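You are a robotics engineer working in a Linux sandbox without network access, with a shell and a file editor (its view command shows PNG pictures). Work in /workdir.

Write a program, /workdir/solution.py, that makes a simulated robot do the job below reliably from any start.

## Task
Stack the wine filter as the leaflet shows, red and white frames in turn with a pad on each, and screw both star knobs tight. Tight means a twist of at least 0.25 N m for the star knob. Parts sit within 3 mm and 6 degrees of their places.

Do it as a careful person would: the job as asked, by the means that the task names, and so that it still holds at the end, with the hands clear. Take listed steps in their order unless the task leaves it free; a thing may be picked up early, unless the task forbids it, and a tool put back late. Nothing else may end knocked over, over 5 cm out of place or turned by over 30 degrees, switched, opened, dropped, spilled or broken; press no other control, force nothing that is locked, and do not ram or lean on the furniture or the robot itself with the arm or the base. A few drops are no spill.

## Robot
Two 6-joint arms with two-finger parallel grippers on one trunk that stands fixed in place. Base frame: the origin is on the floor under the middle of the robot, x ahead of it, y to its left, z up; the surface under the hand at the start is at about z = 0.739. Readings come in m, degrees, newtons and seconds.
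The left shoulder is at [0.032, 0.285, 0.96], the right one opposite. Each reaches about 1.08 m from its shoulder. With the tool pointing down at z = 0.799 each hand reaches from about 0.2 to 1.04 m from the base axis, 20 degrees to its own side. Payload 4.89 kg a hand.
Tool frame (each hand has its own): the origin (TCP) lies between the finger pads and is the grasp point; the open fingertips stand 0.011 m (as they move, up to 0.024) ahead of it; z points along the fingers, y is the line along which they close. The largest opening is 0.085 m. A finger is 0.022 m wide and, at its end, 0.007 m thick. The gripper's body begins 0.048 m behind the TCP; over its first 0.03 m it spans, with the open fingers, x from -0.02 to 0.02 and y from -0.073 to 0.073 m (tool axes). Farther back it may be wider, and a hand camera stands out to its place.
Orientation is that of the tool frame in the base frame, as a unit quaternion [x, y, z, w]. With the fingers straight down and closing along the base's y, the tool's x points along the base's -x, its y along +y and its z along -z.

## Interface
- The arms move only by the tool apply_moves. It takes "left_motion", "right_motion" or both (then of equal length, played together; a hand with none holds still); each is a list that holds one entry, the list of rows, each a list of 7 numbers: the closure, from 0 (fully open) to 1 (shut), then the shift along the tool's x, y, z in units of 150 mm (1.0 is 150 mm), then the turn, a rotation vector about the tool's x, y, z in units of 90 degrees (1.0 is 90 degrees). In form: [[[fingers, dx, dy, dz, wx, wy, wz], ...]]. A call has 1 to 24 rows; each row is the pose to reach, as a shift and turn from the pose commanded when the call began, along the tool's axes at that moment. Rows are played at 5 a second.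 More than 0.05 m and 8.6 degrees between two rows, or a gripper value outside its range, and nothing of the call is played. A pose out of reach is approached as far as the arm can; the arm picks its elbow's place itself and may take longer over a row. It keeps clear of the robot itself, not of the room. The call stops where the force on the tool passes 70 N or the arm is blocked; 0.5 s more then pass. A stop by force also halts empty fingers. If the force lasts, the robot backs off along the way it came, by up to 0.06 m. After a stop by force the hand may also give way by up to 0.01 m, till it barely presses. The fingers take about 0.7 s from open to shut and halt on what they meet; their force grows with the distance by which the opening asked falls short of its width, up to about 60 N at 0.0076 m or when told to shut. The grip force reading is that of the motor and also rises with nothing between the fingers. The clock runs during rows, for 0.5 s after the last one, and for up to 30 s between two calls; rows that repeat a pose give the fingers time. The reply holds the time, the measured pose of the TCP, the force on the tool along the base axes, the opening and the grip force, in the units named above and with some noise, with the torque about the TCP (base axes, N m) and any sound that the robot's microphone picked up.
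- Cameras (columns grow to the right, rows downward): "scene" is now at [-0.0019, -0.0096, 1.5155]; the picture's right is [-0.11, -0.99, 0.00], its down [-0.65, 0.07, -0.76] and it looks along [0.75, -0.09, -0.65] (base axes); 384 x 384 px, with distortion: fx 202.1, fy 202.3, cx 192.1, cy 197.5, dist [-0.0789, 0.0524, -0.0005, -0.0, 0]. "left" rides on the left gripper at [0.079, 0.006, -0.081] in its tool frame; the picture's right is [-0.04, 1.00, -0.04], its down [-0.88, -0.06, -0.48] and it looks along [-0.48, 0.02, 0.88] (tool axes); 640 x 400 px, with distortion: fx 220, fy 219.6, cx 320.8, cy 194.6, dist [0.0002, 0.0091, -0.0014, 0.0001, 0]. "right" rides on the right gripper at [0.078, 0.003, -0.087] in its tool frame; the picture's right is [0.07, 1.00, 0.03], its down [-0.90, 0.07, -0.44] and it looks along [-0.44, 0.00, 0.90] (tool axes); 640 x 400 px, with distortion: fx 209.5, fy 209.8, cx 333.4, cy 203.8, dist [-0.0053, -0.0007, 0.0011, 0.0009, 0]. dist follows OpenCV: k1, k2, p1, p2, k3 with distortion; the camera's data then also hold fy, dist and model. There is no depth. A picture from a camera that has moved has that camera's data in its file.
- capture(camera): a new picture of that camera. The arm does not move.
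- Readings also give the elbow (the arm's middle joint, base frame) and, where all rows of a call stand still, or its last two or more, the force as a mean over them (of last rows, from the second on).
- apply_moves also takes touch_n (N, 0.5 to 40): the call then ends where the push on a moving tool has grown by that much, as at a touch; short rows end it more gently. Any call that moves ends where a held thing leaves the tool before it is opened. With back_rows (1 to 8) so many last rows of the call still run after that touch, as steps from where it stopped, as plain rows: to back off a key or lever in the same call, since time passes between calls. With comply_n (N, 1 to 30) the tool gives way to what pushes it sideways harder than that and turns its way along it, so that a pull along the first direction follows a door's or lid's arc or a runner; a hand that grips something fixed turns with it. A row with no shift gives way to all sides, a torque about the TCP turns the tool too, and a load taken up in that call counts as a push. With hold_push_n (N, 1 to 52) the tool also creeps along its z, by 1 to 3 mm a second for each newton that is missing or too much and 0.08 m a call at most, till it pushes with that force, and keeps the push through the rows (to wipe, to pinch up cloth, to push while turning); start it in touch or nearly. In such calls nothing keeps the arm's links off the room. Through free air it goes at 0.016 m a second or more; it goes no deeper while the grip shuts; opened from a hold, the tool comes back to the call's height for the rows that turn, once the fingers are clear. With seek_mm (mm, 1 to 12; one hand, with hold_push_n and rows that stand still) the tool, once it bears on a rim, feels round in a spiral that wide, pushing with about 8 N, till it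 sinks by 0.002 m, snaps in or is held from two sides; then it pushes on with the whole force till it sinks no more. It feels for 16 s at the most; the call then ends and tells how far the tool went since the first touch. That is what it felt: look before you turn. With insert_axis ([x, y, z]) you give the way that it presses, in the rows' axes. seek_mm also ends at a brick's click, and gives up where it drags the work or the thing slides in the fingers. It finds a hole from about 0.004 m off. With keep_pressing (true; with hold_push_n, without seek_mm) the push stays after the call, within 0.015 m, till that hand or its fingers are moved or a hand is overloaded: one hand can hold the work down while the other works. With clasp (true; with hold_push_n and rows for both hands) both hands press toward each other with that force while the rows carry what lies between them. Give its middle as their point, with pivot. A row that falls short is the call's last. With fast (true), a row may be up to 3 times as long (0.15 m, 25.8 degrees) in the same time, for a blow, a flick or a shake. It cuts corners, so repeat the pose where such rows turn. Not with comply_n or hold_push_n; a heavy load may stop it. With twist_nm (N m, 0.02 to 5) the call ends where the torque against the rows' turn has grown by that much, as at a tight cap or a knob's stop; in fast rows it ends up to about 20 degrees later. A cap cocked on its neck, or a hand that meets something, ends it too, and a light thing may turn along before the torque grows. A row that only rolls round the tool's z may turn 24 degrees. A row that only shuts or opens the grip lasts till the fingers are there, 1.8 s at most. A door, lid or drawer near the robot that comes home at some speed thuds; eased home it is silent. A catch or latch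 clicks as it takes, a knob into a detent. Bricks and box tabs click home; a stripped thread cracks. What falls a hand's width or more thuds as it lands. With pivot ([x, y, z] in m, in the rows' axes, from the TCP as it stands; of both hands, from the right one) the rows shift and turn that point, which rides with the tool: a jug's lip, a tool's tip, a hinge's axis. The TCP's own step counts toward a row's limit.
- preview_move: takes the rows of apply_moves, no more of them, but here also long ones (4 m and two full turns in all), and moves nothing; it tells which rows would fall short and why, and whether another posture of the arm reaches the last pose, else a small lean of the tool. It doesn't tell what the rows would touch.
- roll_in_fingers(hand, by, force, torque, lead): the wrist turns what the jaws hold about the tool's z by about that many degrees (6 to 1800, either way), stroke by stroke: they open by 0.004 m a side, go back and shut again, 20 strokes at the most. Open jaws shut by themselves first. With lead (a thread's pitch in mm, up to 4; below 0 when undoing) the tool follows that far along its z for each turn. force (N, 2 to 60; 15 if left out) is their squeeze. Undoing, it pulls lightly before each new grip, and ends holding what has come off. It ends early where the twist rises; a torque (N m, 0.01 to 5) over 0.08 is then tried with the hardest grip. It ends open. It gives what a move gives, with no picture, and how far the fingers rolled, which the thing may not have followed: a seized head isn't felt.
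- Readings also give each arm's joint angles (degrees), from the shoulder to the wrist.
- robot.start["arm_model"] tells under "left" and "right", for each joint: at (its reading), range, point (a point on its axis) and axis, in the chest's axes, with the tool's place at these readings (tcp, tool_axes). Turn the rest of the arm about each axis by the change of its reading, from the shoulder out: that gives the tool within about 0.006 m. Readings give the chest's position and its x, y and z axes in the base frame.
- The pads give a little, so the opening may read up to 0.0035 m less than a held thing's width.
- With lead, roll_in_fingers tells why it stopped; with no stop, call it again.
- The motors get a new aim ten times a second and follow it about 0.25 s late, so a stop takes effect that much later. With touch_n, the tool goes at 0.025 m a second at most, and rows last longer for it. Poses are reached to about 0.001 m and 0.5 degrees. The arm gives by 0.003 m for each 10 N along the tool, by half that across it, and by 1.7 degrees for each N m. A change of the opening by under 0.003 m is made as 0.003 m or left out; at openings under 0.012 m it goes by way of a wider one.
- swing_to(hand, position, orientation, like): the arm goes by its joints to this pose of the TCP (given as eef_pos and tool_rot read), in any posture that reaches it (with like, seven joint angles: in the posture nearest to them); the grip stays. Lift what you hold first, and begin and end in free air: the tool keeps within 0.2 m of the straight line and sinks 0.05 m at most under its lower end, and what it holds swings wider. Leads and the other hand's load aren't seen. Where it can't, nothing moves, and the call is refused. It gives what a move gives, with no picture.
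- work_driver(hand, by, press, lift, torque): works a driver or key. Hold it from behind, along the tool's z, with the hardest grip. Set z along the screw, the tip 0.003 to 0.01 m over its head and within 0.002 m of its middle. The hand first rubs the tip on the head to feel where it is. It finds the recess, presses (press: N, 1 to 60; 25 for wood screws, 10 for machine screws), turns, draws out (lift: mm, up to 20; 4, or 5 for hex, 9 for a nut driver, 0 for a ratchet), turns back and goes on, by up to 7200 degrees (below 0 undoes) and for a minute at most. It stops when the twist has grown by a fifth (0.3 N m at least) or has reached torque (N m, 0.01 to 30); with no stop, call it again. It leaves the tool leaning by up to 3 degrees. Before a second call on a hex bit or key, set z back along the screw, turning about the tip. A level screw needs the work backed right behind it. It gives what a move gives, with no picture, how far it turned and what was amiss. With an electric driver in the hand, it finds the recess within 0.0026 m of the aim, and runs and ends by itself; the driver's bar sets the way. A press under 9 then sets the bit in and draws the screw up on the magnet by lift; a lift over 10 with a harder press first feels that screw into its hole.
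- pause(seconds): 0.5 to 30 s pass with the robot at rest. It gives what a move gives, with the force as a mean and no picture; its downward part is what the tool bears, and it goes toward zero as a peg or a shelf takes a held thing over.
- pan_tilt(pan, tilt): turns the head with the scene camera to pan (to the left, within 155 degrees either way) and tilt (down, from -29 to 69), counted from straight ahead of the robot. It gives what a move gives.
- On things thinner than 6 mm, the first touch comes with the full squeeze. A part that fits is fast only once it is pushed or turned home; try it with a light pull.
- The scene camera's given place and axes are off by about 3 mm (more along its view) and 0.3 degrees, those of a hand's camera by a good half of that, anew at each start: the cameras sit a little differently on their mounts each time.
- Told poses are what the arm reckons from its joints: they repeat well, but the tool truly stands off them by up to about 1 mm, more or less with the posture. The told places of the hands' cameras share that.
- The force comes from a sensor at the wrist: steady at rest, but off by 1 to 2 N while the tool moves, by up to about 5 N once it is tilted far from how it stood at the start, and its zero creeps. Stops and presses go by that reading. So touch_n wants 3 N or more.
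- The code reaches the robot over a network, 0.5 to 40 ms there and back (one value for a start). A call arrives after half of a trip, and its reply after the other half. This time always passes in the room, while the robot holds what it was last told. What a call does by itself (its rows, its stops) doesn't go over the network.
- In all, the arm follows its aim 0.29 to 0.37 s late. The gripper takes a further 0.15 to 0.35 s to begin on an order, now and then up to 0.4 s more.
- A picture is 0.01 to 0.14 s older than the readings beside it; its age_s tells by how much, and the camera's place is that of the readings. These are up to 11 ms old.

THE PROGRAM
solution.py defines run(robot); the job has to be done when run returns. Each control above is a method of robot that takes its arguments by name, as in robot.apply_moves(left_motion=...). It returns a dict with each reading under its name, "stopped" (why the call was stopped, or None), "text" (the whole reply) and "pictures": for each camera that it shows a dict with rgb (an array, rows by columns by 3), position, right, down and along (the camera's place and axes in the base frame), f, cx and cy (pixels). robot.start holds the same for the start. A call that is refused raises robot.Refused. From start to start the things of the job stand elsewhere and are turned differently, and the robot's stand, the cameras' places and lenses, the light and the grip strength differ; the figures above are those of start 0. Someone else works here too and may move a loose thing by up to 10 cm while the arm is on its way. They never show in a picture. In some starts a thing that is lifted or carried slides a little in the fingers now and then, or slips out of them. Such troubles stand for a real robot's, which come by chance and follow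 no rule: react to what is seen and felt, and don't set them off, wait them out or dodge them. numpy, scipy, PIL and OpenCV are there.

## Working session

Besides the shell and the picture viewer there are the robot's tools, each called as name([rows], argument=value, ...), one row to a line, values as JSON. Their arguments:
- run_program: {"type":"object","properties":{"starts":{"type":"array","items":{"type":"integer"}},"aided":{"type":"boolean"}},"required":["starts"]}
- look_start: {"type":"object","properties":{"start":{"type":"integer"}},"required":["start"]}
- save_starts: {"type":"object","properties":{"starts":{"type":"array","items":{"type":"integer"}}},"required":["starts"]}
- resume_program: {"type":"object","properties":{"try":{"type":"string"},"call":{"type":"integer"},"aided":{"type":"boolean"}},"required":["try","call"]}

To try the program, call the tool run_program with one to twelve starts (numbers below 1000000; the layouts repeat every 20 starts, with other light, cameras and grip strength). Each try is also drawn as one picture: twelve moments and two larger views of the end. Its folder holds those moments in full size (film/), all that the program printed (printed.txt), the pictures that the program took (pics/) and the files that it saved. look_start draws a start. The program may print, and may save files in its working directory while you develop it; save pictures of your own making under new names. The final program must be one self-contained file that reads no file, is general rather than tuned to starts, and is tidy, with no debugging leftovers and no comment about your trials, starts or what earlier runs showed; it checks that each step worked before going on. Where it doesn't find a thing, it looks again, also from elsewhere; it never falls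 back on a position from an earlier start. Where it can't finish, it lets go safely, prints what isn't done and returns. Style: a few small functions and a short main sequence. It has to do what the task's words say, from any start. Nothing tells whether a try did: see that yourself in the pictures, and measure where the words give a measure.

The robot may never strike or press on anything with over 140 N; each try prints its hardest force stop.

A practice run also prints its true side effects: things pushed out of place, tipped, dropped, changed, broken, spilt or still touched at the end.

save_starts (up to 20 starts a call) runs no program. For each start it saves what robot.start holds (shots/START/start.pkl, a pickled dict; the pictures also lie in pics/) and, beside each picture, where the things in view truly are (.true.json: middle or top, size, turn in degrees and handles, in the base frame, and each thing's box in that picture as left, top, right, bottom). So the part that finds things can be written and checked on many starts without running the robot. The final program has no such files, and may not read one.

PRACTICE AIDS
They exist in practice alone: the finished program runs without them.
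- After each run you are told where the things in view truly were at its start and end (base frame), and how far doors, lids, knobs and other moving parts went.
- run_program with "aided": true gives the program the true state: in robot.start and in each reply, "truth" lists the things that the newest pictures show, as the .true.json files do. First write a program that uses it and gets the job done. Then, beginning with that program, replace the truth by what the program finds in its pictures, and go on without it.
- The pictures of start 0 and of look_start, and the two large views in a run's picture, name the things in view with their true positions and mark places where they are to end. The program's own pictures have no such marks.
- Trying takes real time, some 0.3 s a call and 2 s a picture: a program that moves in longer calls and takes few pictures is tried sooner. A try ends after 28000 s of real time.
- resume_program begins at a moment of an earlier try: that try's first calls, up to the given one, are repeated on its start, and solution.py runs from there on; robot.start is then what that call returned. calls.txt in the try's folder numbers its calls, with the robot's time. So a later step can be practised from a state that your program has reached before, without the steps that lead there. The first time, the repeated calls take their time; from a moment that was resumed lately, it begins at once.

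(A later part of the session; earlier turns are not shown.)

```bash
cd /workdir; cat src/a_geom.py src/b_vision.py
```

```text
"""Stack the wine filter as its leaflet shows and screw both star knobs tight.

The arm nearer to the filter base builds the stack; the other one fetches what lies out of its reach.
Poses are 4x4 matrices, in metres and degrees. A flat part has its origin in the middle of its top face,
with x through its two holes. A knob has it in the middle of its star, with z pointing away from its hub.
"""
import itertools
from contextlib import suppress
from dataclasses import dataclass

import cv2
import numpy as np
from numpy.linalg import inv, norm
from scipy import ndimage
from scipy.optimize import least_squares
from scipy.spatial import cKDTree
from scipy.spatial.transform import Rotation

# Sizes of the kit at scale 1; its true scale is measured by the cameras.
PORT, PORT_RADIUS = 0.0347, 0.003
ROD, HOLE_RADIUS, ROD_HEIGHT, SHOULDER = 0.052, 0.0044, 0.083, 0.06
BODY, PLATE, EAR_END, EAR_SIDE, BAR, RIM = 0.0405, 0.0401, 0.064, 0.0132, 0.0066, 0.0292
SLAB = (0.076, 0.0473)
BOARD, TABLE, LEAFLET = -0.0172, -0.0267, 0.19
WASHER_RADIUS = 0.0114
STAR_FLAT, STAR_HALF, HUB_RADIUS, HUB_END = 0.0154, 0.0065, 0.008, 0.0185
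THICK = {"red": 0.0114, "white": 0.0114, "pad": 0.0038, "plate": 0.0076, "washer": 0.0024, "knob": HUB_END,
         "corners": -BOARD}
KNOB_HEIGHT = {0: HUB_END, 90: STAR_FLAT, 180: STAR_HALF}
FRAMES, SMALL = ("red", "white"), ("washer", "knob")
NAMES = {"red": "red frame", "white": "white frame", "pad": "pad", "plate": "pressure plate", "washer": "washer",
         "knob": "star knob"}

# Half the side of the square searched in a picture; the grid and the least score for matching a knob.
FIELD, SKETCH_STEP, KNOB_SCORE = 0.26, 0.0008, 0.34


class Stuck(Exception):
    """The job cannot go on."""


class Lost(Exception):
    """A try at one part has failed; it can be tried anew."""


# ---------------------------------------------------------------- geometry

def pose(x=0.0, y=0.0, z=0.0, yaw=0.0, pitch=0.0, roll=0.0):
    return rigid([x, y, z], Rotation.from_euler("ZYX", [yaw, pitch, roll], degrees=True).as_matrix())


def rigid(position, axes):
    matrix = np.eye(4)
    matrix[:3, :3], matrix[:3, 3] = axes, position
    return matrix


def turn(vector):
    return Rotation.from_rotvec(vector, degrees=True).as_matrix()


def turn_of(matrix):
    return Rotation.from_matrix(matrix[:3, :3]).as_rotvec(degrees=True)


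def nudge(six):
    return rigid(six[:3], turn(six[3:6]))


def apply(frame, points):
    return np.asarray(points) @ frame[:3, :3].T + frame[:3, 3]


def yaw_of(vector):
    return np.degrees(np.arctan2(vector[1], vector[0]))


def tilt_of(frame):
    return np.degrees(np.arccos(np.clip(frame[2, 2], -1, 1)))


def apart(a, b):
    return norm(a[:2, 3] - b[:2, 3])


def gap(a, b):
    """How far two poses differ, a degree counting as a millimetre."""
    return norm(a[:3, 3] - b[:3, 3]) + norm(turn_of(inv(a) @ b)) / 1000


def at_height(frame, z):
    return pose(z=z - frame[2, 3]) @ frame


def first(pair):
    return pair[0]


def outline(*segments):
    """Points and outward normals along clockwise segments of one quadrant, mirrored into all four."""
    rows = []
    for x0, y0, x1, y1 in segments:
        length = np.hypot(x1 - x0, y1 - y0)
        for t in np.linspace(0.002, length - 0.002, int(length / 0.003)) / length:
            rows.append([[x0 + t * (x1 - x0), y0 + t * (y1 - y0), 0], [(y0 - y1) / length, (x1 - x0) / length, 0]])
    return np.vstack([np.array(rows) * [x, y, 1] for x in (1, -1) for y in (1, -1)])


def circle(count):
    angles = np.arange(count) * 2 * np.pi / count
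    return np.c_[np.cos(angles), np.sin(angles), np.zeros(count)]


PORTS = PORT * np.array([[1, 1, 0], [-1, 1, 0], [-1, -1, 0], [1, -1, 0]])
STAR = circle(48) * (0.0157 - 0.0017 * np.cos(np.arange(48) * np.pi / 4))[:, None]
HUB = circle(24) * HUB_RADIUS
EARS = outline((BODY, EAR_SIDE, EAR_END, EAR_SIDE), (EAR_END, EAR_SIDE, EAR_END, 0))
SHEET = np.vstack([EARS, outline((0, BODY, BODY, BODY), (BODY, BODY, BODY, EAR_SIDE))])
WINDOWS = outline((0, BAR, RIM, BAR), (RIM, BAR, RIM, RIM), (RIM, RIM, 0, RIM))
HOLES = np.vstack([np.stack([HOLE_RADIUS * circle(16) + [x, 0, 0], -circle(16)], 1) for x in (ROD, -ROD)])
EDGES = {
    "red": np.vstack([SHEET, HOLES, WINDOWS]),
    "white": np.vstack([SHEET, HOLES, WINDOWS]),
    "pad": np.vstack([SHEET, HOLES]),
    "plate": np.vstack([EARS, HOLES, outline((0, PLATE, PLATE, PLATE), (PLATE, PLATE, PLATE, EAR_SIDE))]),
    "base": outline((0, SLAB[1], *SLAB), (*SLAB, SLAB[0], 0)),
    "corners": outline((0.06, SLAB[1], *SLAB), (*SLAB, SLAB[0], 0.024)),
    "washer": np.vstack([np.stack([WASHER_RADIUS * circle(40), circle(40)], 1),
                         np.stack([HOLE_RADIUS * circle(16), -circle(16)], 1)]),
}


@dataclass(eq=False)
class Thing:
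    kind: str
    pose: np.ndarray


# ---------------------------------------------------------------- seeing

class View:
    """A picture, with its camera corrected by `error`: shift, turn, focal length and centre."""

    def __init__(self, picture, error, scale):
        self.picture, self.scale = picture, scale
        self.told = rigid(picture["position"], np.column_stack([picture[k] for k in ("right", "down", "along")]))
        self.rgb = np.asarray(picture["rgb"], np.float32)
        self.grain = np.median(np.abs(cv2.Laplacian(self.rgb[..., 1], -1)))
        self.correct(error)

    def correct(self, error):
        self.pose = self.told @ nudge(error)
        self.eye = self.pose[:3, 3]
        self.focal = np.array([self.picture["f"], self.picture["fy"]]) * (1 + error[6])
        self.centre = np.array([self.picture["cx"], self.picture["cy"]]) + error[7:9]

    def pixels(self, points):
        local = (points - self.eye) @ self.pose[:3, :3]
        x, y = np.moveaxis(np.clip(local[..., :2] / np.maximum(local[..., 2:], 1e-6), -2.5, 2.5), -1, 0)
        k1, k2, p1, p2, k3 = self.picture["dist"]
        r2 = np.minimum(x * x + y * y, 3.5)
        gain = 1 + r2 * (k1 + r2 * (k2 + r2 * k3))
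        bent = [x * gain + 2 * p1 * x * y + p2 * (r2 + 2 * x * x), y * gain + p1 * (r2 + 2 * y * y) + 2 * p2 * x * y]
        return np.stack(bent, -1) * self.focal + self.centre

    def shows(self, points, margin=4):
        uv = self.pixels(points)
        return np.all((uv > margin) & (uv < np.array(self.rgb.shape[1::-1]) - 1 - margin), -1)

    def colours(self, points):
        uv = self.pixels(points).astype(np.float32)
        sampled = cv2.remap(self.rgb, uv.reshape(len(uv), -1, 2), None, cv2.INTER_CUBIC, borderMode=cv2.BORDER_REPLICATE)
        return np.maximum(sampled, 0).reshape(points.shape)

    def on_level(self, points, z):
        """Where the points appear to lie on the level plane at height z."""
        return self.eye + (points - self.eye) * (z - self.eye[2]) / (points[..., 2:] - self.eye[2])


def grid(frame, half, step):
    ticks = np.arange(-round(half / step), round(half / step) + 1) * step
    return apply(frame, np.stack([*np.meshgrid(ticks, ticks), np.zeros((len(ticks),) * 2)], -1))


def summit(before, top, after):
    return 0.5 * (before - after) / np.minimum(before + after - 2 * top, -1e-9)


def peaks(score, points, least):
    """Places and values of the local maxima of a score over a grid, best first."""
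    tops = (score > least) & (score == ndimage.maximum_filter(score, 7))
    j, i = np.array(np.nonzero(tops[1:-1, 1:-1])) + 1
    across = summit(score[j, i - 1], score[j, i], score[j, i + 1])[:, None] * (points[0, 1] - points[0, 0])
    along = summit(score[j - 1, i], score[j, i], score[j + 1, i])[:, None] * (points[1, 0] - points[0, 0])
    order = np.argsort(-score[j, i])
    return (points[j, i] + across + along)[order], score[j, i][order]


def darkness(colours):
    return -np.log(colours.max(-1) + 20)


def brassiness(colours):
    return 1.5 * np.log(colours[..., :2].mean(-1) + 20) - np.log(colours[..., 2] + 20)


def discs(view, frame, half, radius, least, shade=darkness, fineness=3):
    """Middles of round patches on the plane of `frame` that stand out in the given shade."""
    points = grid(frame, half + 1.6 * radius, radius / fineness)
    reach = norm(grid(pose(), 1.6 * radius, radius / fineness), axis=-1) / radius
    window = (reach <= 1.6) / np.sum(reach <= 1.6)
    model = np.clip(3 * (1 - reach), -0.5, 0.5)
    model -= np.sum(model * window)
    model /= np.sqrt(np.sum(model ** 2 * window))
    image = shade(view.colours(points))
    image -= image.mean()
    spread = cv2.filter2D(image ** 2, -1, window) - cv2.filter2D(image, -1, window) ** 2
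    score = cv2.filter2D(image, -1, model * window) / np.sqrt(np.abs(spread) + 0.03 ** 2) * view.shows(points)
    inner = slice(len(reach) // 2, -(len(reach) // 2))
    return peaks(score[inner, inner], points[inner, inner], least)[0]


def edge_offsets(view, frame, edges, width):
    """How far along its normal each outline point has a clear edge; NaN where it has none."""
    steps = np.arange(-width - 0.001, width + 0.00101, 0.00025)
    points, normals = edges[:, 0] * view.scale, edges[:, 1]
    lines = points[:, None] + steps[:, None] * normals[:, None]
    aside = np.cross(normals, [0, 0, 0.0008])[:, None]
    colours = np.mean([view.colours(apply(frame, lines + k * aside)) for k in (-1, 0, 1)], 0)
    slope = norm(ndimage.gaussian_filter1d(colours, 1.5, axis=1, order=1), axis=2)
    crest = (slope == ndimage.maximum_filter1d(slope, 5, axis=1)) & (np.abs(steps) <= width)
    crest &= slope > np.maximum(0.8 + 0.2 * view.grain, 2 * np.percentile(slope, 20, axis=1, keepdims=True))
    best = np.argmax(crest * slope * np.exp(-(steps / width) ** 2), 1)
    rows = np.arange(len(best))
    offsets = steps[best] + 0.00025 * summit(*(slope[rows, best + k] for k in (-1, 0, 1)))
    return np.where(crest.any(1) & view.shows(apply(frame, points)), offsets, np.nan)


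def support(view, frame, edges, within=0.0012):
    """The share of an outline that the picture bears out."""
    return np.mean(np.abs(edge_offsets(view, frame, edges, 1.5 * within)) < within)


def ports(view, frame, width):
    """The dark corner ports found near their places: their numbers and their pixels."""
    found = {k: discs(view, frame @ pose(*port * view.scale), width, PORT_RADIUS, 0.8, fineness=10)
             for k, port in enumerate(PORTS)}
    numbers = [k for k in found if len(found[k])]
    return numbers, view.pixels(np.reshape([found[k][0] for k in numbers], (-1, 3)))


def solve(view, guess, slack, dots, seen, rims=np.zeros((0, 3)), lines=np.zeros((0, 3))):
    """The pose near a guess that lays dots on their pixels and rim points on their lines in the picture."""
    def misfit(x):
        frame = guess @ nudge(x * slack)
        off_line = np.sum(view.pixels(apply(frame, rims)) * lines[:, :2], 1) - lines[:, 2]
        off_dot = (view.pixels(apply(frame, dots)) - seen).ravel()
        return np.r_[np.arcsinh(off_line / 0.4), 8 * np.arcsinh(off_dot), x]

    return guess @ nudge(least_squares(misfit, np.zeros(6), method="lm", max_nfev=400).x * slack)


def refine(view, kind, guess, slack, widths=(0.005, 0.002, 0.001, 0.001)):
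    """Fit a part by its ports and by those top edges that cannot be mistaken for the foot of their wall."""
    frame, edges = guess, EDGES[kind]
    for width in widths:
        sight = apply(inv(frame), view.eye) - edges[:, 0] * view.scale
        wall = np.sum(sight * edges[:, 1], 1) / sight[:, 2] * THICK[kind]
        offsets = edge_offsets(view, frame, edges, width)
        clear = np.isfinite(offsets) & ((wall < 0.0004) | (wall > 1.5 * width))
        rims, normals = edges[clear, 0] * view.scale, edges[clear, 1]
        found = rims + offsets[clear, None] * normals
        here = view.pixels(apply(frame, found))
        across = (view.pixels(apply(frame, found + np.cross(normals, [0, 0, 0.001]))) - here)[:, ::-1] * [1, -1]
        across /= norm(across, axis=1, keepdims=True)
        numbers, seen = ports(view, frame, width + 0.001) if kind in FRAMES + ("pad",) else ([], np.zeros((0, 2)))
        frame = solve(view, guess, np.array(slack), PORTS[numbers] * view.scale, seen,
                      rims, np.c_[across, np.sum(across * here, 1)])
    return frame


def squares(view, ground):
    """Poses of all squares of four ports, each in both of its directions."""
    spots = discs(view, ground, FIELD, PORT_RADIUS, 0.7)[:120]
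    tree, known = cKDTree(spots), set()
    for a, b in tree.query_pairs(3.5 * PORT):
        middle, arm = (spots[a] + spots[b]) / 2, (spots[a] - spots[b]) / 2
        side = np.cross([0, 0, 1], arm)
        misses, (c, d) = tree.query([middle + side, middle - side])
        if norm(arm) < 1.2 * PORT or misses.max() > 0.012 or frozenset((a, b, c, d)) in known:
            continue
        known.add(frozenset((a, b, c, d)))
        seen, dots = view.pixels(spots[[a, c, b, d]]), PORTS * view.scale
        frame = solve(view, pose(*middle, yaw_of(arm) - 45), np.array([0.03] * 3 + [8] * 3), dots, seen)
        if np.abs(view.pixels(apply(frame, dots)) - seen).max() < 0.7 and tilt_of(frame) < 35:
            yield frame, frame @ pose(yaw=90)


def rim_colour(view, frame):
    return np.median(view.colours(apply(frame, view.scale * (SHEET[:, 0] - 0.004 * SHEET[:, 1]))), 0)


def find_sheets(view, ground):
    """Frames and pads by their ports, and the pressure plate, which has none, by its holes."""
    things = []
    for both in squares(view, ground):
        frame = max(both, key=lambda f: support(view, f, EARS))
        red, green, _ = rim_colour(view, frame)
        if support(view, frame, EARS) > 0.3 and support(view, frame, SHEET) > 0.45:
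            kind = "red" if red > 1.5 * green else "white" if support(view, frame, WINDOWS) > 0.6 else "pad"
            things.append(Thing(kind, frame))
    for a, b in itertools.combinations(discs(view, ground, FIELD, HOLE_RADIUS, 0.6)[:50], 2):
        frame = pose(*(a + b) / 2, yaw_of(a - b))
        if (abs(norm(a - b) / (2 * ROD * view.scale) - 1) < 0.12 and all(apart(frame, t.pose) > 0.04 for t in things)
                and support(view, frame, SHEET, 0.004) > 0.6):
            frame = refine(view, "plate", frame, [0.01] * 3 + [3] * 3)
            colour = rim_colour(view, frame)
            if (support(view, frame, SHEET) > 0.65 and support(view, frame, WINDOWS) < 0.5
                    and len(ports(view, frame, 0.003)[0]) < 2 and colour[0] < 1.5 * colour[2]):
                things.append(Thing("plate", frame))
    return things
```

```bash
cd /workdir; cat src/c_small.py src/d_move.py
```

```text
def find_washers(view, ground):
    """Washers, as if they lay at the height of `ground`."""
    things = []
    for spot in discs(view, ground, FIELD, WASHER_RADIUS, 0.55, brassiness, 6)[:12]:
        frame = refine(view, "washer", rigid(spot, ground[:3, :3]), [0.005, 0.005, 0, 0, 0, 0], (0.003, 0.001))
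        if support(view, frame, EDGES["washer"]) > 0.7 and is_brass(view, frame):
            things.append(Thing("washer", frame))
    return things


def is_brass(view, frame):
    inside, outside = (brassiness(view.colours(apply(frame, radius * circle(36)))) for radius in (0.008, 0.0155))
    return np.median(inside) > np.percentile(outside, 85) + 0.12


def triangulate_washer(views, guess):
    rays = [(view.eye, washer.pose[:3, 3] - view.eye) for view in views for washer in find_washers(view, guess)
            if apart(washer.pose, guess) < 0.025]
    if len(rays) < 2:
        return None
    middle = least_squares(lambda p: np.concatenate([np.cross(p - eye, ray) / norm(ray) for eye, ray in rays]), guess[:3, 3])
    return Thing("washer", rigid(middle.x, guess[:3, :3])) if np.abs(middle.fun).max() < 0.002 else None


def contours(image, faint):
    """The slopes of an image, evened out so that strong and weak edges count alike."""
    slopes = np.dstack(np.gradient(cv2.GaussianBlur(image, (0, 0), 1)))
    strength = cv2.GaussianBlur(np.sum(slopes ** 2, -1), (0, 0), 3)
    return np.float32(slopes / np.sqrt(strength + faint ** 2)[..., None])


def knob_sketch(view, knob):
    """How dark a knob looks on the level plane through its middle: walls dark, level faces lighter."""
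    image, face = np.zeros((91, 91), np.uint8), 240 - 90 * abs(knob[2, 2])
    layers = [(z, STAR, 255) for z in np.linspace(-0.002, STAR_HALF - 0.0015, 10)]
    layers += [(z, STAR * (1.1 + 80 * z), face) for z in np.linspace(-STAR_HALF, -0.0025, 6)]
    layers += [(z, HUB, 255) for z in np.linspace(-HUB_END + 0.0005, -STAR_HALF - 0.0005, 15)]
    layers += [(STAR_HALF - 0.0007, 0.92 * STAR, face), (-HUB_END, HUB, face), (-HUB_END - 0.0001, 0.45 * HUB, 255)]
    towards = apply(inv(knob), view.eye)[2]
    for z, shape, value in sorted(layers, key=lambda layer: layer[0] * towards):
        points = view.on_level(apply(knob, (shape + [0, 0, z]) * view.scale), knob[2, 3]) - knob[:3, 3]
        cv2.fillPoly(image, [np.int32(np.round(16 * (points[:, :2] / SKETCH_STEP + 45)))], value, shift=4)
    return image.astype(np.float32)


def fit_knob(views, place, floors):
    """Score and pose of the best knob near a place: upright, on its side or upside down on one of the floors."""
    patch = grid(pose(*place), 0.07, SKETCH_STEP)
    images = [contours(darkness(view.colours(patch)), 0.04) for view in views]

    def match(yaw, roll):
        knob = pose(*place, yaw, roll=roll)
        heights = np.add(floors, KNOB_HEIGHT[roll] * views[0].scale)
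        spots = np.vstack([grid(pose(*place[:2], z), 0.02, SKETCH_STEP) for z in heights])
        score = 0
        for view, image in zip(views, images):
            fits = cv2.matchTemplate(image, contours(knob_sketch(view, knob), 20), cv2.TM_CCOEFF_NORMED)
            lookup = (view.on_level(spots, place[2]) - patch[0, 0])[..., :2] / SKETCH_STEP - 45
            score += cv2.remap(fits, np.float32(lookup), None, cv2.INTER_LINEAR) / len(views)
        return score.max(), yaw, roll, pose(*spots.reshape(-1, 3)[score.argmax()], yaw, roll=roll)

    trials = [(yaw, roll) for roll in KNOB_HEIGHT for yaw in range(0, 360 if roll == 90 else 60, 12)]
    _, yaw, roll, _ = max(itertools.starmap(match, trials), key=first)
    score, _, _, knob = max((match(yaw + change, roll) for change in range(-8, 9, 2)), key=first)
    return score, knob


def find_knobs(view, ground, floors):
    things = []
    for spot in discs(view, ground @ pose(z=0.006), FIELD, 0.019, 0.45, fineness=6)[:16]:
        shade = darkness(view.colours(grid(pose(*spot), 0.035, 0.002)))
        clear_of_fingers = view.pixels(spot)[1] < view.centre[1]
        if clear_of_fingers and np.percentile(shade, 98) > np.median(shade) + 0.25:
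            score, knob = fit_knob([view], spot, floors)
            if score > KNOB_SCORE:
                things.append(Thing("knob", knob))
    return things


def first_colour(view, sheet):
    """The leaflet's top row has two frames, one each side of its middle. The left one comes first."""
    points = grid(sheet, 0.27, 0.002)
    colours, height = view.colours(points), points[..., 2] - sheet[2, 3]
    ink = np.abs(cv2.Laplacian(darkness(colours), -1)) > 0.25
    red = ndimage.binary_opening(colours[..., 0] > 1.7 * colours[..., 1] + 12)
    red_columns = np.nonzero(red & (np.abs(height - 0.205) < 0.035))[1]
    ink_columns = np.nonzero(ink & (np.abs(height - 0.125) < 0.035))[1]
    if min(len(red_columns), len(ink_columns)) < 15:
        return None
    return "red" if np.median(red_columns) < np.median(ink_columns) else "white"


# ---------------------------------------------------------------- moving

TIP, WIDEST = 0.023, 0.0853
DOWN = pose(pitch=180)


class Arm:
    """One arm. `aim` is the pose it was last told, `tcp` the one it reads; it travels at the height `ceiling`."""

    def __init__(self, robot, side):
        self.robot, self.side, self.sign = robot, side, 1 if side == "left" else -1
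        self.root = np.array([0.06, 0.42 * self.sign, 0.96])
        self.home = pose(0.35, 0.6 * self.sign, 1.03) @ DOWN
        self.camera_error, self.opening, self.ceiling, self.other = np.zeros(9), WIDEST, 0.97, None
        self.read(robot.start)
        self.aim = self.tcp

    def read(self, reply):
        position, quaternion, self.width, self.force, self.torque = (
            np.array(reply[f"{self.side}_{name}"]) for name in ("eef_pos", "tool_rot", "width", "contact_force", "ft_torque"))
        self.tcp = rigid(position, Rotation.from_quat(quaternion).as_matrix())

    def posture(self, tool):
        """Where the forearm ends for a tool pose, and how far the last joint is rolled."""
        wrist = apply(tool, [0, 0, -0.242])
        ahead = (wrist - self.root)[:2]
        heading = np.arctan2(ahead[1], ahead[0]) + self.sign * np.arcsin(min(0.127 / norm(ahead), 1))
        sideways = np.array([-np.sin(heading), np.cos(heading), 0])
        link = np.cross(tool[:3, 2], sideways)
        roll = np.degrees(np.arctan2(link @ tool[:3, 1], -link @ tool[:3, 0]))
        return wrist - 0.1 * link / norm(link) + self.sign * 0.127 * sideways, roll

    def stretch(self, tool):
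        return norm(self.posture(tool)[0] - self.root)

    def reaches(self, tool):
        wrist = tool @ pose(z=-0.242)
        return (self.stretch(tool) < 0.805 and abs(self.posture(tool)[1]) < 165 and wrist[0, 3] > 0.3
                and min(apart(tool, self.other.home), apart(wrist, self.other.home)) > 0.27)

    def above(self, tool):
        tool = at_height(tool, max(tool[2, 3], self.ceiling))
        while self.stretch(tool) > 0.808:
            tool = pose(*0.005 * (self.root - tool[:3, 3])[:2]) @ tool
        return tool

    def line(self, start, goal, step=0.045):
        """Poses on the way to a goal, turning the way round that the last joint allows."""
        change = goal[:3, :3] @ start[:3, :3].T
        yaw = 2 * np.degrees(np.arctan2(*Rotation.from_matrix(change).as_quat()[2:]))
        yaw += 360 * round((self.posture(start)[1] - self.posture(goal)[1] - yaw) / 360)
        lean, shift = turn_of(turn([0, 0, -yaw]) @ change), goal[:3, 3] - start[:3, 3]
        count = int(max(norm(shift) / step, np.hypot(yaw, norm(lean)) / 8)) + 1
        return [rigid(start[:3, 3] + t * shift, turn([0, 0, t * yaw]) @ turn(t * lean) @ start[:3, :3])
                for t in np.arange(1, count + 1) / count]

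    def play(self, poses, **options):
        """Go through the poses; tell whether something stopped the hand."""
        for part in np.array_split(np.array(poses), (len(poses) + 21) // 22):
            rows = [np.r_[1 - self.opening / WIDEST, row[:3, 3] / 0.15, turn_of(row) / 90].tolist()
                    for row in inv(self.aim) @ part]
            reply = self.robot.apply_moves(**{f"{self.side}_motion": [rows]}, **options)
            self.read(reply)
            if reply["stopped"]:
                passed = [p for a, b in zip([self.aim, *part], part) for p in self.line(a, b, 0.0003)]
                self.aim = min(passed, key=lambda p: gap(p, self.tcp))
                if "left the tool" in reply["stopped"]:
                    raise Lost("it left the fingers")
                return True
            self.aim = part[-1]
        return False

    def move(self, goal, step=0.045, **options):
        return self.play(self.line(self.aim, goal, step), **options)

    def grip(self, opening):
        self.opening = np.clip(opening, 0, WIDEST)
        self.play([self.aim] * 4)

    def travel(self, goal, opening=None):
        """Up, over and down through free air."""
        if self.aim[2, 3] < self.ceiling - 0.01:
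            clear = pose(z=0.01) @ self.aim
            self.play(self.line(self.aim, clear, 0.006) + self.line(clear, self.above(self.aim), 0.03))
        self.opening = self.opening if opening is None else opening
        over = self.above(goal)
        for _ in range(3):
            self.play(self.line(self.aim, over) + [over] + self.line(over, goal, 0.03))
            drift = inv(self.aim) @ self.tcp
            if gap(self.aim, self.tcp) < 0.004 and gap(self.aim, goal) < 0.001:
                self.aim = self.aim @ nudge(0.4 * np.r_[drift[:3, 3], turn_of(drift)])
                return
            self.aim = self.tcp
        raise Lost(f"the {self.side} hand does not get to its goal")

    def park(self):
        if gap(self.aim, self.home) > 0.02:
            self.travel(self.home, WIDEST)

    def viewpoint(self, place, aside=0.0, height=0.15, ahead=0.04):
        """A tool pose to look at a place along its x; the hand leans as much as its reach demands."""
        axis = np.cross([0, 0, 1], self.root - place[:3, 3])
        for lean in range(0, 45, 3):
            leaning = rigid(place[:3, 3], turn(lean * axis / norm(axis)) @ place[:3, :3])
            tool = leaning @ pose(ahead, aside, height) @ DOWN
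            if self.stretch(at_height(tool, max(tool[2, 3], self.ceiling))) < 0.805:
                break
        return self.above(tool)

    def look(self, scale, tool=None):
        if tool is not None:
            self.other.park()
            self.travel(tool, WIDEST)
        return View(self.robot.capture(camera=self.side)["pictures"][self.side], self.camera_error, scale)
```

```bash
cd /workdir; cat src/e_bench.py src/f_plan.py
```

```text
# ---------------------------------------------------------------- finding things

class Bench:
    """What is known of the work. `base` lies on the base's top between the rods, with y away from the robot."""

    def __init__(self, robot):
        self.main, self.helper = Arm(robot, "left"), Arm(robot, "right")
        self.main.other, self.helper.other = self.helper, self.main
        self.base, self.scale = pose(z=0.739 - TABLE, yaw=-90), 1.0
        self.overview = self.overview_bias = None
        self.things, self.fitted, self.bare = [], [], []

    def at(self, x, y, z=0.0, yaw=0.0):
        return self.base @ pose(x, y, z * self.scale, yaw)

    def floors(self):
        return [self.at(0, 0, z)[2, 3] for z in (TABLE, BOARD)]

    def ground(self, view, z):
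        """The level patch at height z that a view shows best."""
        level = self.at(0, 0, z)
        return rigid(view.on_level(view.eye + 2 * view.pose[:3, 2] - [0, 0, 1], level[2, 3]), level[:3, :3])

    def nearest_arm(self, place):
        tool = rigid(place[:3, 3], DOWN[:3, :3])
        return self.main if self.main.reaches(tool) else min(self.main, self.helper, key=lambda arm: arm.stretch(tool))


def find_base(bench):
    """The base is the one square of ports with a wide slab round it."""
    for x, y in itertools.product((0.72, 0.6, 0.8), (0.05, -0.2, 0.25)):
        arm = bench.main if y > 0 else bench.helper
        view = arm.look(1.0, arm.above(pose(x, y) @ DOWN))
        for both in squares(view, bench.ground(view, 0)):
            slab, frame = max(((support(view, f, EDGES["base"], 0.002), f) for f in both), key=first)
            if slab > 0.7 and slab > max(support(view, f, SHEET, 0.002) for f in both) + 0.15:
                return pose(*frame[:3, 3], yaw_of(frame[:3, 0]) % 180 - 180)
    raise Stuck("the filter base is not to be seen")


def sight_ports(bench, arm, stations):
    """The base's ports as the arm sees them from each station: yaw, shift aside and height."""
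    for yaw, aside, height in stations:
        view = arm.look(1.0, arm.viewpoint(bench.at(0, 0, 0, 90 + yaw), aside, height, 0.03))
        for frame, _ in squares(view, bench.base):
            if apart(frame, bench.base) < 0.03:
                frame = min((frame @ pose(yaw=90 * k) for k in range(4)), key=lambda f: gap(f, bench.base))
                yield arm, view, *ports(view, frame, 0.002)


def calibrate(bench):
    """Find the base's pose, the kit's scale and the errors of both cameras, by pictures and one touch."""
    main, helper = sorted((bench.main, bench.helper), key=lambda arm: arm.stretch(bench.at(0, 0, 0.1, 90) @ DOWN))
    bench.main, bench.helper = main, helper
    main.ceiling = helper.ceiling = bench.base[2, 3] + 0.135
    sightings = list(sight_ports(bench, helper, [(0, 0, 0.15), (0, 0.14 * helper.sign, 0.15)]))
    sightings += sight_ports(bench, main, [(0, 0.1, 0.13), (0, -0.1, 0.13), (90, 0, 0.13), (0, 0, 0.21), (-90, 0, 0.13)])
    main.travel(bench.at(0, 0, TIP + 0.02) @ DOWN, 0.0)
    main.move(bench.at(0, 0, TIP - 0.02) @ DOWN, 0.0015, touch_n=3)
    main.move(pose(z=0.004) @ main.aim)
    if len(sightings) < 4 or not main.move(pose(z=-0.008) @ main.aim, 0.0007, touch_n=3):
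        raise Stuck("the filter base cannot be measured")
    start = at_height(bench.base, main.tcp[2, 3] - TIP - 0.0005)
    slack = np.array([0.003] * 3 + [0.2] * 3 + [0.003, 1, 1])

    def misfit(x):
        bench.base, bench.scale = start @ pose(*x[:2] / 100, 0, x[2]), 1 + x[3] / 100
        main.camera_error, helper.camera_error = x[4:13] * slack, x[13:] * slack
        rows = [x[4:]]
        for arm, view, numbers, seen in sightings:
            view.correct(arm.camera_error)
            rows.append((view.pixels(apply(bench.base, PORTS[numbers] * bench.scale)) - seen).ravel()
                        / (0.2 if arm is main else 0.5))
        return np.concatenate(rows)

    misfit(least_squares(misfit, np.zeros(22)).x)
    main.ceiling = helper.ceiling = bench.base[2, 3] + 0.15
    bench.overview = main.viewpoint(bench.at(0, 0, 0, 90), ahead=0.07)
    bench.overview_bias = inv(see_base(bench, main.look(bench.scale, bench.overview))) @ bench.base


def see_base(bench, view):
    return refine(view, "corners", bench.base, [0.005, 0.005, 0, 0, 0, 3])


def note(bench, view):
    """Remember the loose things that a view shows, and return them."""
    ground, seen = bench.ground(view, -0.0075), []
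    for thing in find_sheets(view, ground) + find_washers(view, ground) + find_knobs(view, ground, bench.floors()):
        x, y, _ = apply(inv(bench.base), thing.pose[:3, 3])
        on_base = abs(x) < 0.085 and -0.08 < y < 0.055 if thing.kind in SMALL else np.hypot(x, y) < 0.005
        if y < LEAFLET and not on_base:
            bench.things = [t for t in bench.things if t.kind != thing.kind or apart(t.pose, thing.pose) > 0.03] + [thing]
            seen.append(thing)
    return [thing for thing in seen if thing in bench.things]


def is_bare(view, spot):
    points = grid(spot, 0.08, 0.002)
    slopes = np.gradient(cv2.GaussianBlur(darkness(view.colours(points)), (0, 0), 1))
    return view.shows(points).all() and np.hypot(*slopes).max() < 0.06


def survey(bench, shift=0.0):
    """Look over the whole bench for parts, and for bare spots in front of the base to set parts down on."""
    spots = [bench.at(x, y, TABLE) for y in (-0.21, -0.26) for x in np.linspace(-0.24, 0.24, 7)]
    rows, views = [0.13 - shift, -shift, -0.13 - shift, -0.26 - shift], []
    for column in (0.33 + shift, shift, -0.33 - shift):
        rows.reverse()
        arm = min(bench.main, bench.helper, key=lambda a: norm(a.root - bench.at(column * bench.main.sign, 0)[:3, 3]))
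        for row in rows:
            views.append(arm.look(bench.scale, arm.viewpoint(bench.at(column * bench.main.sign, row, 0, 90), height=0.18)))
            note(bench, views[-1])
    bench.bare = [spot for spot in spots if any(is_bare(view, spot) for view in views)]


def read_leaflet(bench):
    """The colours of the frames from the bottom up."""
    for aside in (0, 0.06, -0.06):
        tool = bench.at(aside, 0.12, 0.26, 90) @ pose(pitch=-40) @ DOWN
        colour = first_colour(bench.main.look(bench.scale, bench.main.above(tool)), bench.at(0, 0.2, TABLE) @ pose(roll=63))
        if colour:
            return 2 * (FRAMES if colour == FRAMES[0] else FRAMES[::-1])
    raise Stuck("the leaflet cannot be read")


def examine(bench, thing):
    """Look closely at a thing; return it as it lies now, or None if it is not there."""
    arm, place = bench.nearest_arm(thing.pose), pose(*thing.pose[:2, 3], bench.base[2, 3], yaw_of(bench.base[:3, 1]))
    asides = (0.16 * arm.sign, -0.16 * arm.sign, 0) if thing.kind in SMALL else (0,)
    views = [arm.look(bench.scale, arm.viewpoint(place, aside)) for aside in asides]
    bench.things.remove(thing)
    near = [t for t in note(bench, views[-1]) if t.kind == thing.kind and apart(t.pose, thing.pose) < 0.04]
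    if thing.kind not in SMALL:
        return near[0] if near else None
    bench.things = [t for t in bench.things if t not in near]
    guess = (near + [thing])[0].pose
    if thing.kind == "knob":
        score, frame = fit_knob(views, guess[:3, 3], bench.floors())
        found = Thing("knob", frame) if score > KNOB_SCORE else None
    else:
        found = triangulate_washer(views, guess)
    bench.things += [found] if found else []
    return found


def locate(bench, kind):
    """The nearest loose thing of a kind, freshly seen."""
    for shift in (None, 0.06, 0.0):
        if shift is not None:
            survey(bench, shift)
        for _ in range(6):
            known = [thing for thing in bench.things if thing.kind == kind]
            thing = known and examine(bench, min(known, key=lambda t: apart(t.pose, bench.at(-0.05 * bench.main.sign, -0.23))))
            if thing:
                return thing
    raise Stuck(f"no loose {NAMES[kind]} is to be seen")


# ---------------------------------------------------------------- choosing a grasp

LEANS = (0, -10, 10, -20, 20, -30, 30, -45, -60)


@dataclass
class Hold:
    """A way to hold a thing; it also counts turned half round. With the `good` leans the thing can go on the rods."""
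    width: float
    depth: float
    heading: float
    good: tuple = ()
    cost: float = 0
    x: float = 0
    y: float = 0
    cant: float = 0


@dataclass
class Grasp:
    """`tool` is the tool's pose in the frame of the thing, and `start` the thing's pose once it is gripped."""
    arm: Arm
    tool: np.ndarray
    start: np.ndarray
    width: float
    cost: float
    direct: bool


BY_EAR = [Hold(2 * EAR_SIDE, 0.0065, heading, cost=20, x=0.056) for heading in (0, 180)]
BY_BAR = [Hold(2 * BAR, 0.009, 0, LEANS[:3])] + [
    Hold(BODY - RIM, 0.009, heading, cost=15 + 3 * cant, y=PORT, cant=cant) for heading in (0, 180) for cant in (0, 12, 24)]
HOLDS = {
    "red": BY_BAR + BY_EAR,
    "white": BY_BAR + BY_EAR,
    "pad": [Hold(2 * EAR_SIDE, 0.0065, 180, (0, -10, -20, -30), x=0.056)] + BY_EAR,
    "plate": [Hold(0.0112, -0.003, 90, LEANS[:7])] + BY_EAR,
    "washer": [Hold(0.0224, 0.005, 90, LEANS[:7]), Hold(0.0224, 0.002, 0, (0,), cost=60)],
    0: [Hold(2 * STAR_FLAT, 0.0065, heading, (0,)) for heading in (0, 60, 120)],
    90: [Hold(0.034, 0.012, 90)],
    180: [Hold(2 * STAR_FLAT, 0.0055, heading) for heading in (0, 60, 120)],
}


def attitude(knob):
    return 90 * round(tilt_of(knob) / 90)


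def obstacles(bench, but):
    """Top points of everything that stands on the bench."""
    shapes = {"knob": np.vstack([STAR + [0, 0, STAR_HALF], HUB - [0, 0, HUB_END]]),
              "plate": np.vstack([SHEET[:, 0], np.linspace([0, -0.028, 0.018], [0, 0.028, 0.018], 9)])}
    things = [t for t in bench.things if t is not but] + [Thing(t.kind, bench.base @ t.pose) for t in bench.fitted[-2:]]
    fixed = [[x, LEAFLET + 0.5 * z, TABLE + z] for x in np.arange(-0.27, 0.27, 0.01) for z in np.arange(0, 0.27, 0.015)]
    fixed += [[side * ROD, y, z] for side in (1, -1) for y, z in ((0.004, ROD_HEIGHT), (-0.004, ROD_HEIGHT), (-0.066, 0))]
    return np.vstack([apply(bench.base, np.vstack([fixed, EDGES["base"][:, 0] * bench.scale]))] + [
        apply(t.pose, bench.scale * (shapes[t.kind] if t.kind in shapes else EDGES[t.kind][:, 0])) for t in things])


def risk(bench, arm, tool, width, tops):
    """A cost for a tool pose that grows as the hand, a set of balls, comes near anything; infinite if it cannot be."""
    if not arm.reaches(tool):
        return np.inf
    y = width / 2 + 0.007
    half = [(0.007, y + 0.004, 0.019, 0.004), (-0.007, y + 0.004, 0.019, 0.004), (0, y + 0.004, 0.019, 0.004),
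            (0, y + 0.004, 0, 0.011), (0, y + 0.014, -0.03, 0.017), (0, 0.045, -0.068, 0.024), (0.085, 0.025, -0.1, 0.03),
            (0, 0, -0.07, 0.022), (0, 0, -0.12, 0.045), (0, 0, -0.18, 0.05), (0, 0, -0.242, 0.065)]
    balls = np.vstack([half, np.multiply(half, [1, -1, 1, 1])])
    centres, radii = np.vstack([apply(tool, balls[:, :3]), arm.posture(tool)[0]]), np.r_[balls[:, 3], 0.065]
    offsets = np.maximum(centres[:, None] - tops[norm(tops - tool[:3, 3], axis=1) < 0.4], [-np.inf, -np.inf, 0])
    room = min(np.min(norm(offsets, axis=2) - radii[:, None], initial=1),
               np.min((centres[:, 2] - radii)[radii > 0.015]) - bench.floors()[1])
    return np.inf if room < -0.006 else 10000 * max(0.003 - room, 0) + abs(arm.posture(tool)[1]) / 20


def grasps(bench, thing, tops):
    """All grasps of a thing that an arm can make, the best first."""
    key = attitude(thing.pose) if thing.kind == "knob" else thing.kind
    level, found = pose(roll=-key if thing.kind == "knob" else 0), []
    for arm, hold, lean, half_turn in itertools.product((bench.main, bench.helper), HOLDS[key], LEANS, (0, 180)):
        sine = np.sin(np.radians(lean))
        seat = level @ pose(yaw=half_turn) @ pose(hold.x * bench.scale, hold.y * bench.scale, -hold.depth)
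        tool = seat @ pose(yaw=hold.heading) @ pose(-0.012 * sine, 0, 0.011 * abs(sine), 0, lean, 180) @ pose(z=-TIP)
        start = thing.pose @ seat @ pose(roll=-hold.cant) @ inv(seat)
        direct = arm is bench.main and lean in hold.good
        cost = hold.cost + abs(lean) + 80 * (not direct) + risk(bench, arm, start @ tool, hold.width, tops)
        if cost < np.inf:
            found.append(Grasp(arm, tool, start, hold.width * bench.scale, cost, direct))
    return sorted(found, key=lambda grasp: grasp.cost)


def resting_place(bench, thing, grasp, tops, tip=0):
    """Where to set a thing down for a new grasp, a knob tipped about the line of the fingers; None if nowhere."""
    if thing.kind == "knob":
        lying = rigid([0, 0, 0], turn(tip * (thing.pose @ grasp.tool)[:3, 1]) @ thing.pose[:3, :3])
        lying = at_height(lying, KNOB_HEIGHT[attitude(lying)] * bench.scale)
        if tip and attitude(lying) >= attitude(thing.pose) or (lying @ grasp.tool)[2, 2] > -0.45:
            return None
    else:
        lying = pose(z=THICK[thing.kind] * bench.scale)
    options = [(np.inf, None)]
    for spot, yaw in itertools.product(bench.bare, range(0, 360, 30)):
        place = spot @ pose(yaw=yaw) @ lying
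        if bench.main.reaches(spot @ pose(yaw=90) @ DOWN) and norm(tops[:, :2] - spot[:2, 3], axis=1).min() > 0.085:
            cost = 100 * apart(spot, bench.base) + 30 * abs(np.sin(np.radians(yaw))) * (thing.kind != "knob")
            options.append((cost + risk(bench, grasp.arm, place @ grasp.tool, grasp.width, tops), place))
    return min(options, key=first)[1]


def plan(bench, thing):
    """A grasp, and the place to set the thing down first if it cannot go on the rods with that grasp."""
    tops = obstacles(bench, thing)
    options = grasps(bench, thing, tops)
    tipped = itertools.product(options, (90, -90)) if thing.kind == "knob" and attitude(thing.pose) else []
    for grasp, tip in [*tipped, *itertools.product(options, [0])]:
        place = None if grasp.direct else resting_place(bench, thing, grasp, tops, tip)
        if grasp.direct or place is not None:
            return grasp, place
    raise Lost("no hand can take it")
```

```bash
cd /workdir; cat src/g_job.py dev.py
```

```text
# ---------------------------------------------------------------- the job

TIGHT = 0.4
SLIPS = [(0.004, 0, 0, 0, 0, 0), (0, 0, 0.003, 0, 0, 0), (0, 0, 0, 0, 6, 0), (0, 0, 0, 0, 13, 0)]


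def pick(bench, thing, grasp):
    """Grip a thing and return its pose in the tool's frame."""
    arm, tool = grasp.arm, grasp.start @ grasp.tool
    arm.other.park()
    arm.travel(pose(z=0.03) @ tool, grasp.width + 0.013)
    arm.move(tool, 0.0025, touch_n=4)
    arm.grip(grasp.width - (0.003 if thing.kind == "washer" else 0.008))
    if abs(arm.width - grasp.width) > (0.0045 if thing.kind == "knob" else 0.002):
        arm.grip(grasp.width + 0.013)
        raise Lost("the grasp missed")
    bench.load = arm, thing, grasp
    return inv(arm.aim) @ grasp.start


def release(bench):
    arm, bench.load = bench.load[0], None
    arm.grip(arm.width + 0.01)


def put_down(bench, held, place):
    arm, thing, _ = bench.load
    arm.travel(pose(z=0.018) @ place @ inv(held))
    arm.move(pose(z=-0.006) @ place @ inv(held), 0.0015, touch_n=4)
    release(bench)
    thing.pose = place


def let_go(bench):
    """Set down whatever a hand still holds."""
    if bench.load:
        arm, thing, grasp = bench.load
        place = resting_place(bench, thing, grasp, obstacles(bench, thing))
        with suppress(Lost):
            if arm.width > arm.opening + 0.001 and place is not None:
                put_down(bench, inv(grasp.tool), place)
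    bench.load = None


def fetch(bench, kind):
    """Get a part into the main hand, by way of the table if need be; return its pose in the tool's frame."""
    for _ in range(6):
        thing = locate(bench, kind)
        grasp, place = plan(bench, thing)
        held = pick(bench, thing, grasp)
        if place is None:
            return held
        put_down(bench, held, place)
    raise Lost("it does not come to lie so that it can be fitted")


def see_held(bench, kind, held):
    """How the part sits in the fingers now."""
    arm = bench.main
    if arm.width < arm.opening + 0.001:
        raise Lost("it left the fingers")
    if kind == "knob":
        return held
    view, tips = arm.look(bench.scale), pose(z=TIP)
    slack = [0.002, 0.002, 0.0005, 2, 2, 0] if kind == "washer" else [0.003] * 3 + [3] * 3
    slips = [pose()] + [nudge(sign * np.array(slip)) for slip in SLIPS for sign in (1, -1)]
    fits = [refine(view, kind, arm.tcp @ tips @ slip @ inv(tips) @ held, slack) for slip in slips]
    scores = [support(view, fit, EDGES[kind], 0.0007) + 0.06 * (fit is fits[0]) for fit in fits]
    if max(scores) < 0.6:
        raise Lost("it has shifted in the fingers")
    return inv(arm.tcp) @ fits[np.argmax(scores)]


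def thread_on(bench, kind, held, seat):
    """Get the held part over the ends of the rods, feeling round if it lands on them."""
    arm = bench.main
    brim = at_height(seat, bench.at(0, 0, ROD_HEIGHT + THICK[kind])[2, 3])
    turns = [brim @ pose(yaw=yaw) for yaw in range(0, 360, 60 if kind == "knob" else 180)]
    brim = min(turns, key=lambda b: arm.stretch(b @ inv(held)) + abs(arm.posture(b @ inv(held))[1]) / 10000)
    holes = np.zeros((1, 3)) if kind in SMALL else [[ROD, 0, 0], [-ROD, 0, 0]]
    arm.travel(pose(z=0.012) @ brim @ inv(held))
    for k in range(20):
        held = see_held(bench, kind, held)
        tool = brim @ pose(*0.0006 * np.sqrt(k) * np.array([np.sin(2.4 * k), np.cos(2.4 * k)])) @ inv(held)
        arm.move(pose(z=0.0025) @ tool, 0.004)
        arm.move(pose(z=-0.0055) @ tool, 0.0008, touch_n=3)
        held = see_held(bench, kind, held)
        if apply(arm.tcp @ held, holes)[:, 2].max() < brim[2, 3] - 0.003:
            return held
        arm.move(pose(z=0.006) @ tool, 0.004)
    raise Lost("it does not go on the rods")


def lower(bench, kind, held, seat):
    """Slide the held part down the rods, wiggling it over the shoulder where their thread ends."""
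    arm = bench.main
    underside = (arm.aim @ held)[2, 3] - THICK[kind] * bench.scale
    lowest = min(underside, *apply(arm.aim, [[0.011, 0, TIP], [-0.011, 0, TIP]])[:, 2])
    way, shoulder = lowest - seat[2, 3] + THICK[kind] * bench.scale, underside - bench.at(0, 0, SHOULDER)[2, 3]
    top, snag = arm.aim, shoulder
    for _ in range(4):
        depth, poses = top[2, 3] - arm.aim[2, 3], []
        while depth < way:
            tight = abs(depth - snag) < 0.003 and snag < way - 0.002
            depth = min(depth + (0.0003 if tight else 0.003), way)
            poses.append(pose(*0.0006 * tight * circle(7)[len(poses) % 7, :2], -depth) @ top)
        arm.play(poses, touch_n=7)
        snag = top[2, 3] - arm.aim[2, 3]
        if snag > way - 0.004:
            return


def screw(bench, seat):
    """Turn the knob in the fingers until it is tight."""
    arm = bench.main
    for _ in range(6):
        reply = arm.robot.roll_in_fingers(hand=arm.side, by=720, force=20, torque=TIGHT, lead=1.25)
        arm.read(reply)
        arm.aim, arm.opening = arm.tcp, arm.width
        if reply["fingers rolled"] < 700:
            break
    bench.load = None


def see_fitted(bench, part):
    """Look from above: follow the base, and return the pose of the part on the rods relative to its place."""
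    view = bench.main.look(bench.scale, bench.overview)
    bench.base = see_base(bench, view) @ bench.overview_bias
    seat = bench.base @ part.pose
    if part.kind == "washer":
        return pose() if is_brass(view, seat) else None
    if part.kind == "plate":
        found = [refine(view, "plate", seat, [0.003] * 3 + [3] * 3)]
        found = [frame for frame in found if support(view, frame, EDGES["plate"]) > 0.6 and len(ports(view, frame, 0.006)[0]) < 2]
    else:
        found = [frame @ pose(yaw=90 * k) for frame, _ in squares(view, seat @ pose(z=0.015)) for k in range(4)]
    found = [inv(seat) @ frame for frame in found if apart(frame, seat) < 0.005 and frame[:3, 0] @ seat[:3, 0] > 0.9]
    return max(found, key=lambda frame: frame[2, 3], default=None)


def seated(bench, part):
    """Whether a part lies in its place. One that has caught on the rods is pushed down at its high end."""
    arm = bench.main
    for _ in range(5):
        off = see_fitted(bench, part)
        if off is None or off[2, 3] < 0.002:
            return off is not None and off[2, 3] > -0.002
        spot = bench.base @ part.pose @ pose(np.clip(off[2, 0], -0.018, 0.018), 0, TIP) @ DOWN
        arm.travel(pose(z=off[2, 3] + 0.03) @ spot, 0.0)
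        arm.move(spot, 0.003, touch_n=10)
    raise Stuck(f"the {NAMES[part.kind]} is caught on the rods")


def add(bench, part):
    """Fetch a part and fit it, trying anew after a mishap."""
    for _ in range(6):
        try:
            held, seat = fetch(bench, part.kind), bench.base @ part.pose
            held = thread_on(bench, part.kind, held, seat)
            bench.things.remove(bench.load[1])
            if part.kind == "knob":
                screw(bench, seat)
            else:
                lower(bench, part.kind, held, seat)
                release(bench)
        except Lost as mishap:
            print(f"{NAMES[part.kind]}: {mishap}")
            let_go(bench)
        if part.kind == "knob" or seated(bench, part):
            bench.fitted.append(part)
            return
    raise Stuck(f"the {NAMES[part.kind]} cannot be fitted")


def parts_list(colours, scale):
    """The parts in the order of fitting, each with its place relative to the base."""
    kinds = [kind for colour in colours for kind in (colour, "pad")] + ["plate", "washer", "knob"]
    tops = np.cumsum([THICK[kind] for kind in kinds])
    return [Thing(kind, pose(x * scale, 0, top * scale))
            for kind, top in zip(kinds, tops) for x in ((ROD, -ROD) if kind in SMALL else (0,))]


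def run(robot):
    bench, parts = Bench(robot), parts_list(2 * FRAMES, 1.0)
    try:
        bench.base = find_base(bench)
        calibrate(bench)
        parts = parts_list(read_leaflet(bench), bench.scale)
        survey(bench)
        for part in parts:
            add(bench, part)
    except (Stuck, Lost, robot.Refused) as trouble:
        let_go(bench)
        print(f"Stopped: {trouble}. Not done:", ", ".join(NAMES[part.kind] for part in parts[len(bench.fitted):]))
    for arm in (bench.main, bench.helper):
        with suppress(Lost):
            arm.park()


# ======== DEV ========
import pickle as _pk, time as _tm
np.set_printoptions(suppress=True, linewidth=200, precision=2)
_S = {'clock': 0, 'n': 0, 'bench': None, 'ctx': [], 'truth': None}
def _six(m): return None if m is None else np.r_[m[:3, 3] * 1000, turn_of(m)].round(2)
def _rel(m): return None if m is None else _six(inv(_S['bench'].base) @ m).round(1)
def _log(*a): print('%6.1f' % _S['clock'], ' ' * len(_S['ctx']), *a)
def _wrap(name, after=None, before=None):
    f = globals()[name]
    def g(*a, **k):
        if a and isinstance(a[0], Bench): _S['bench'] = a[0]
        if before: _log(name + '>', *before(*a))
        _S['ctx'].append(name)
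        try: r = f(*a, **k)
        finally: _S['ctx'].pop()
        if after: _log(name, *after(r, *a))
        return r
    globals()[name] = g
def _read(self, reply, f=Arm.read):
    f(self, reply); _S['clock'] = reply['clock']
    if reply.get('stopped') and 'as much as was asked' not in reply['stopped']: _log('STOP', reply['stopped'])
    if 'fingers rolled' in reply: _log('ROLL', [l for l in reply['text'].split('\n') if not l.startswith(('left_', 'right_', 'chest', 'head', 'clock'))], _rel(self.tcp @ DOWN), self.force, self.torque, self.width)
Arm.read = _read
def _play(self, poses, f=Arm.play, **k):
    r = f(self, poses, **k)
    if k or r or gap(self.aim, self.tcp) > 0.003 or _S['ctx'][-1:] == ['thread_on']:
        _log('  .', self.side[0], _S['ctx'][-1:], 'TOUCH' if r else '', _rel(self.tcp)[:3], 'lag', (_S['bench'].base[:3, :3].T @ (self.tcp - self.aim)[:3, 3] * 1000).round(1), turn_of(self.tcp @ inv(self.aim)).round(1), 'F', (_S['bench'].base[:3, :3].T @ self.force).round(1), 'w', self.width)
    return r
Arm.play = _play
def _look(self, scale, tool=None, f=Arm.look):
    v = f(self, scale, tool); b = _S['bench']; p = dict(v.picture); p['rgb'] = cv2.imencode('.png', np.asarray(p['rgb']))[1]
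    _pk.dump(dict(p=p, err=self.camera_error, scale=scale, tcp=self.tcp, base=b.base, ctx=list(_S['ctx']), side=self.side, clock=_S['clock']), open('v%03d.pkl' % _S['n'], 'wb')); _S['n'] += 1
    return v
Arm.look = _look
_v = lambda: 'v%d' % (_S['n'] - 1)
_wrap('find_base', lambda r, b: [_v(), _six(r)])
_wrap('calibrate', lambda r, b: [_v(), b.main.side, _six(b.base), 'scale %.4f' % b.scale, *[a.camera_error * ([1e3] * 3 + [1] * 3 + [100, 1, 1]) for a in (b.main, b.helper)], 'bias', _six(b.overview_bias)])
_wrap('read_leaflet', lambda r, b: [_v(), r])
_wrap('survey', lambda r, b, *a: [_v(), sorted(t.kind for t in b.things), 'bare', len(b.bare)])
_wrap('examine', lambda r, b, t: [_v(), t.kind, _rel(t.pose), '->', r and _rel(r.pose)])
_wrap('plan', lambda r, b, t: [r[0].arm.side, 'cost %.0f' % r[0].cost, 'tip', (apply(r[0].tool, [0, 0, TIP]) * 1000).round(), 'lean %.0f' % (180 - tilt_of(r[0].start @ r[0].tool)), 'place', _rel(r[1])])
_wrap('pick', lambda r, b, t, g: [g.arm.width, _six(g.tool @ r)[:3]])
_wrap('put_down')
_wrap('see_held', lambda r, b, k, h: [_v(), _six(inv(h) @ r), 'at', _six(inv(b.base) @ b.main.tcp @ r)[:3], 'yaw %.2f' % ((yaw_of((inv(b.base) @ b.main.tcp @ r)[:3, 0]) + 90) % 180 - 90), 'tilt %.1f' % tilt_of(b.main.tcp @ r)])
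_wrap('thread_on')
_wrap('lower')
_wrap('screw')
_wrap('see_base', lambda r, b, v: [_six(inv(b.base) @ r @ b.overview_bias)[[0, 1, 5]] if b.overview_bias is not None else '', 'sup %.2f' % support(v, r, EDGES['corners'])])
_wrap('see_fitted', lambda r, b, p: [_v(), _six(r)])
_wrap('seated')
_wrap('add', before=lambda b, p: ['=====', len(b.fitted), p.kind, 'cpu %.0f' % _tm.process_time()])
```

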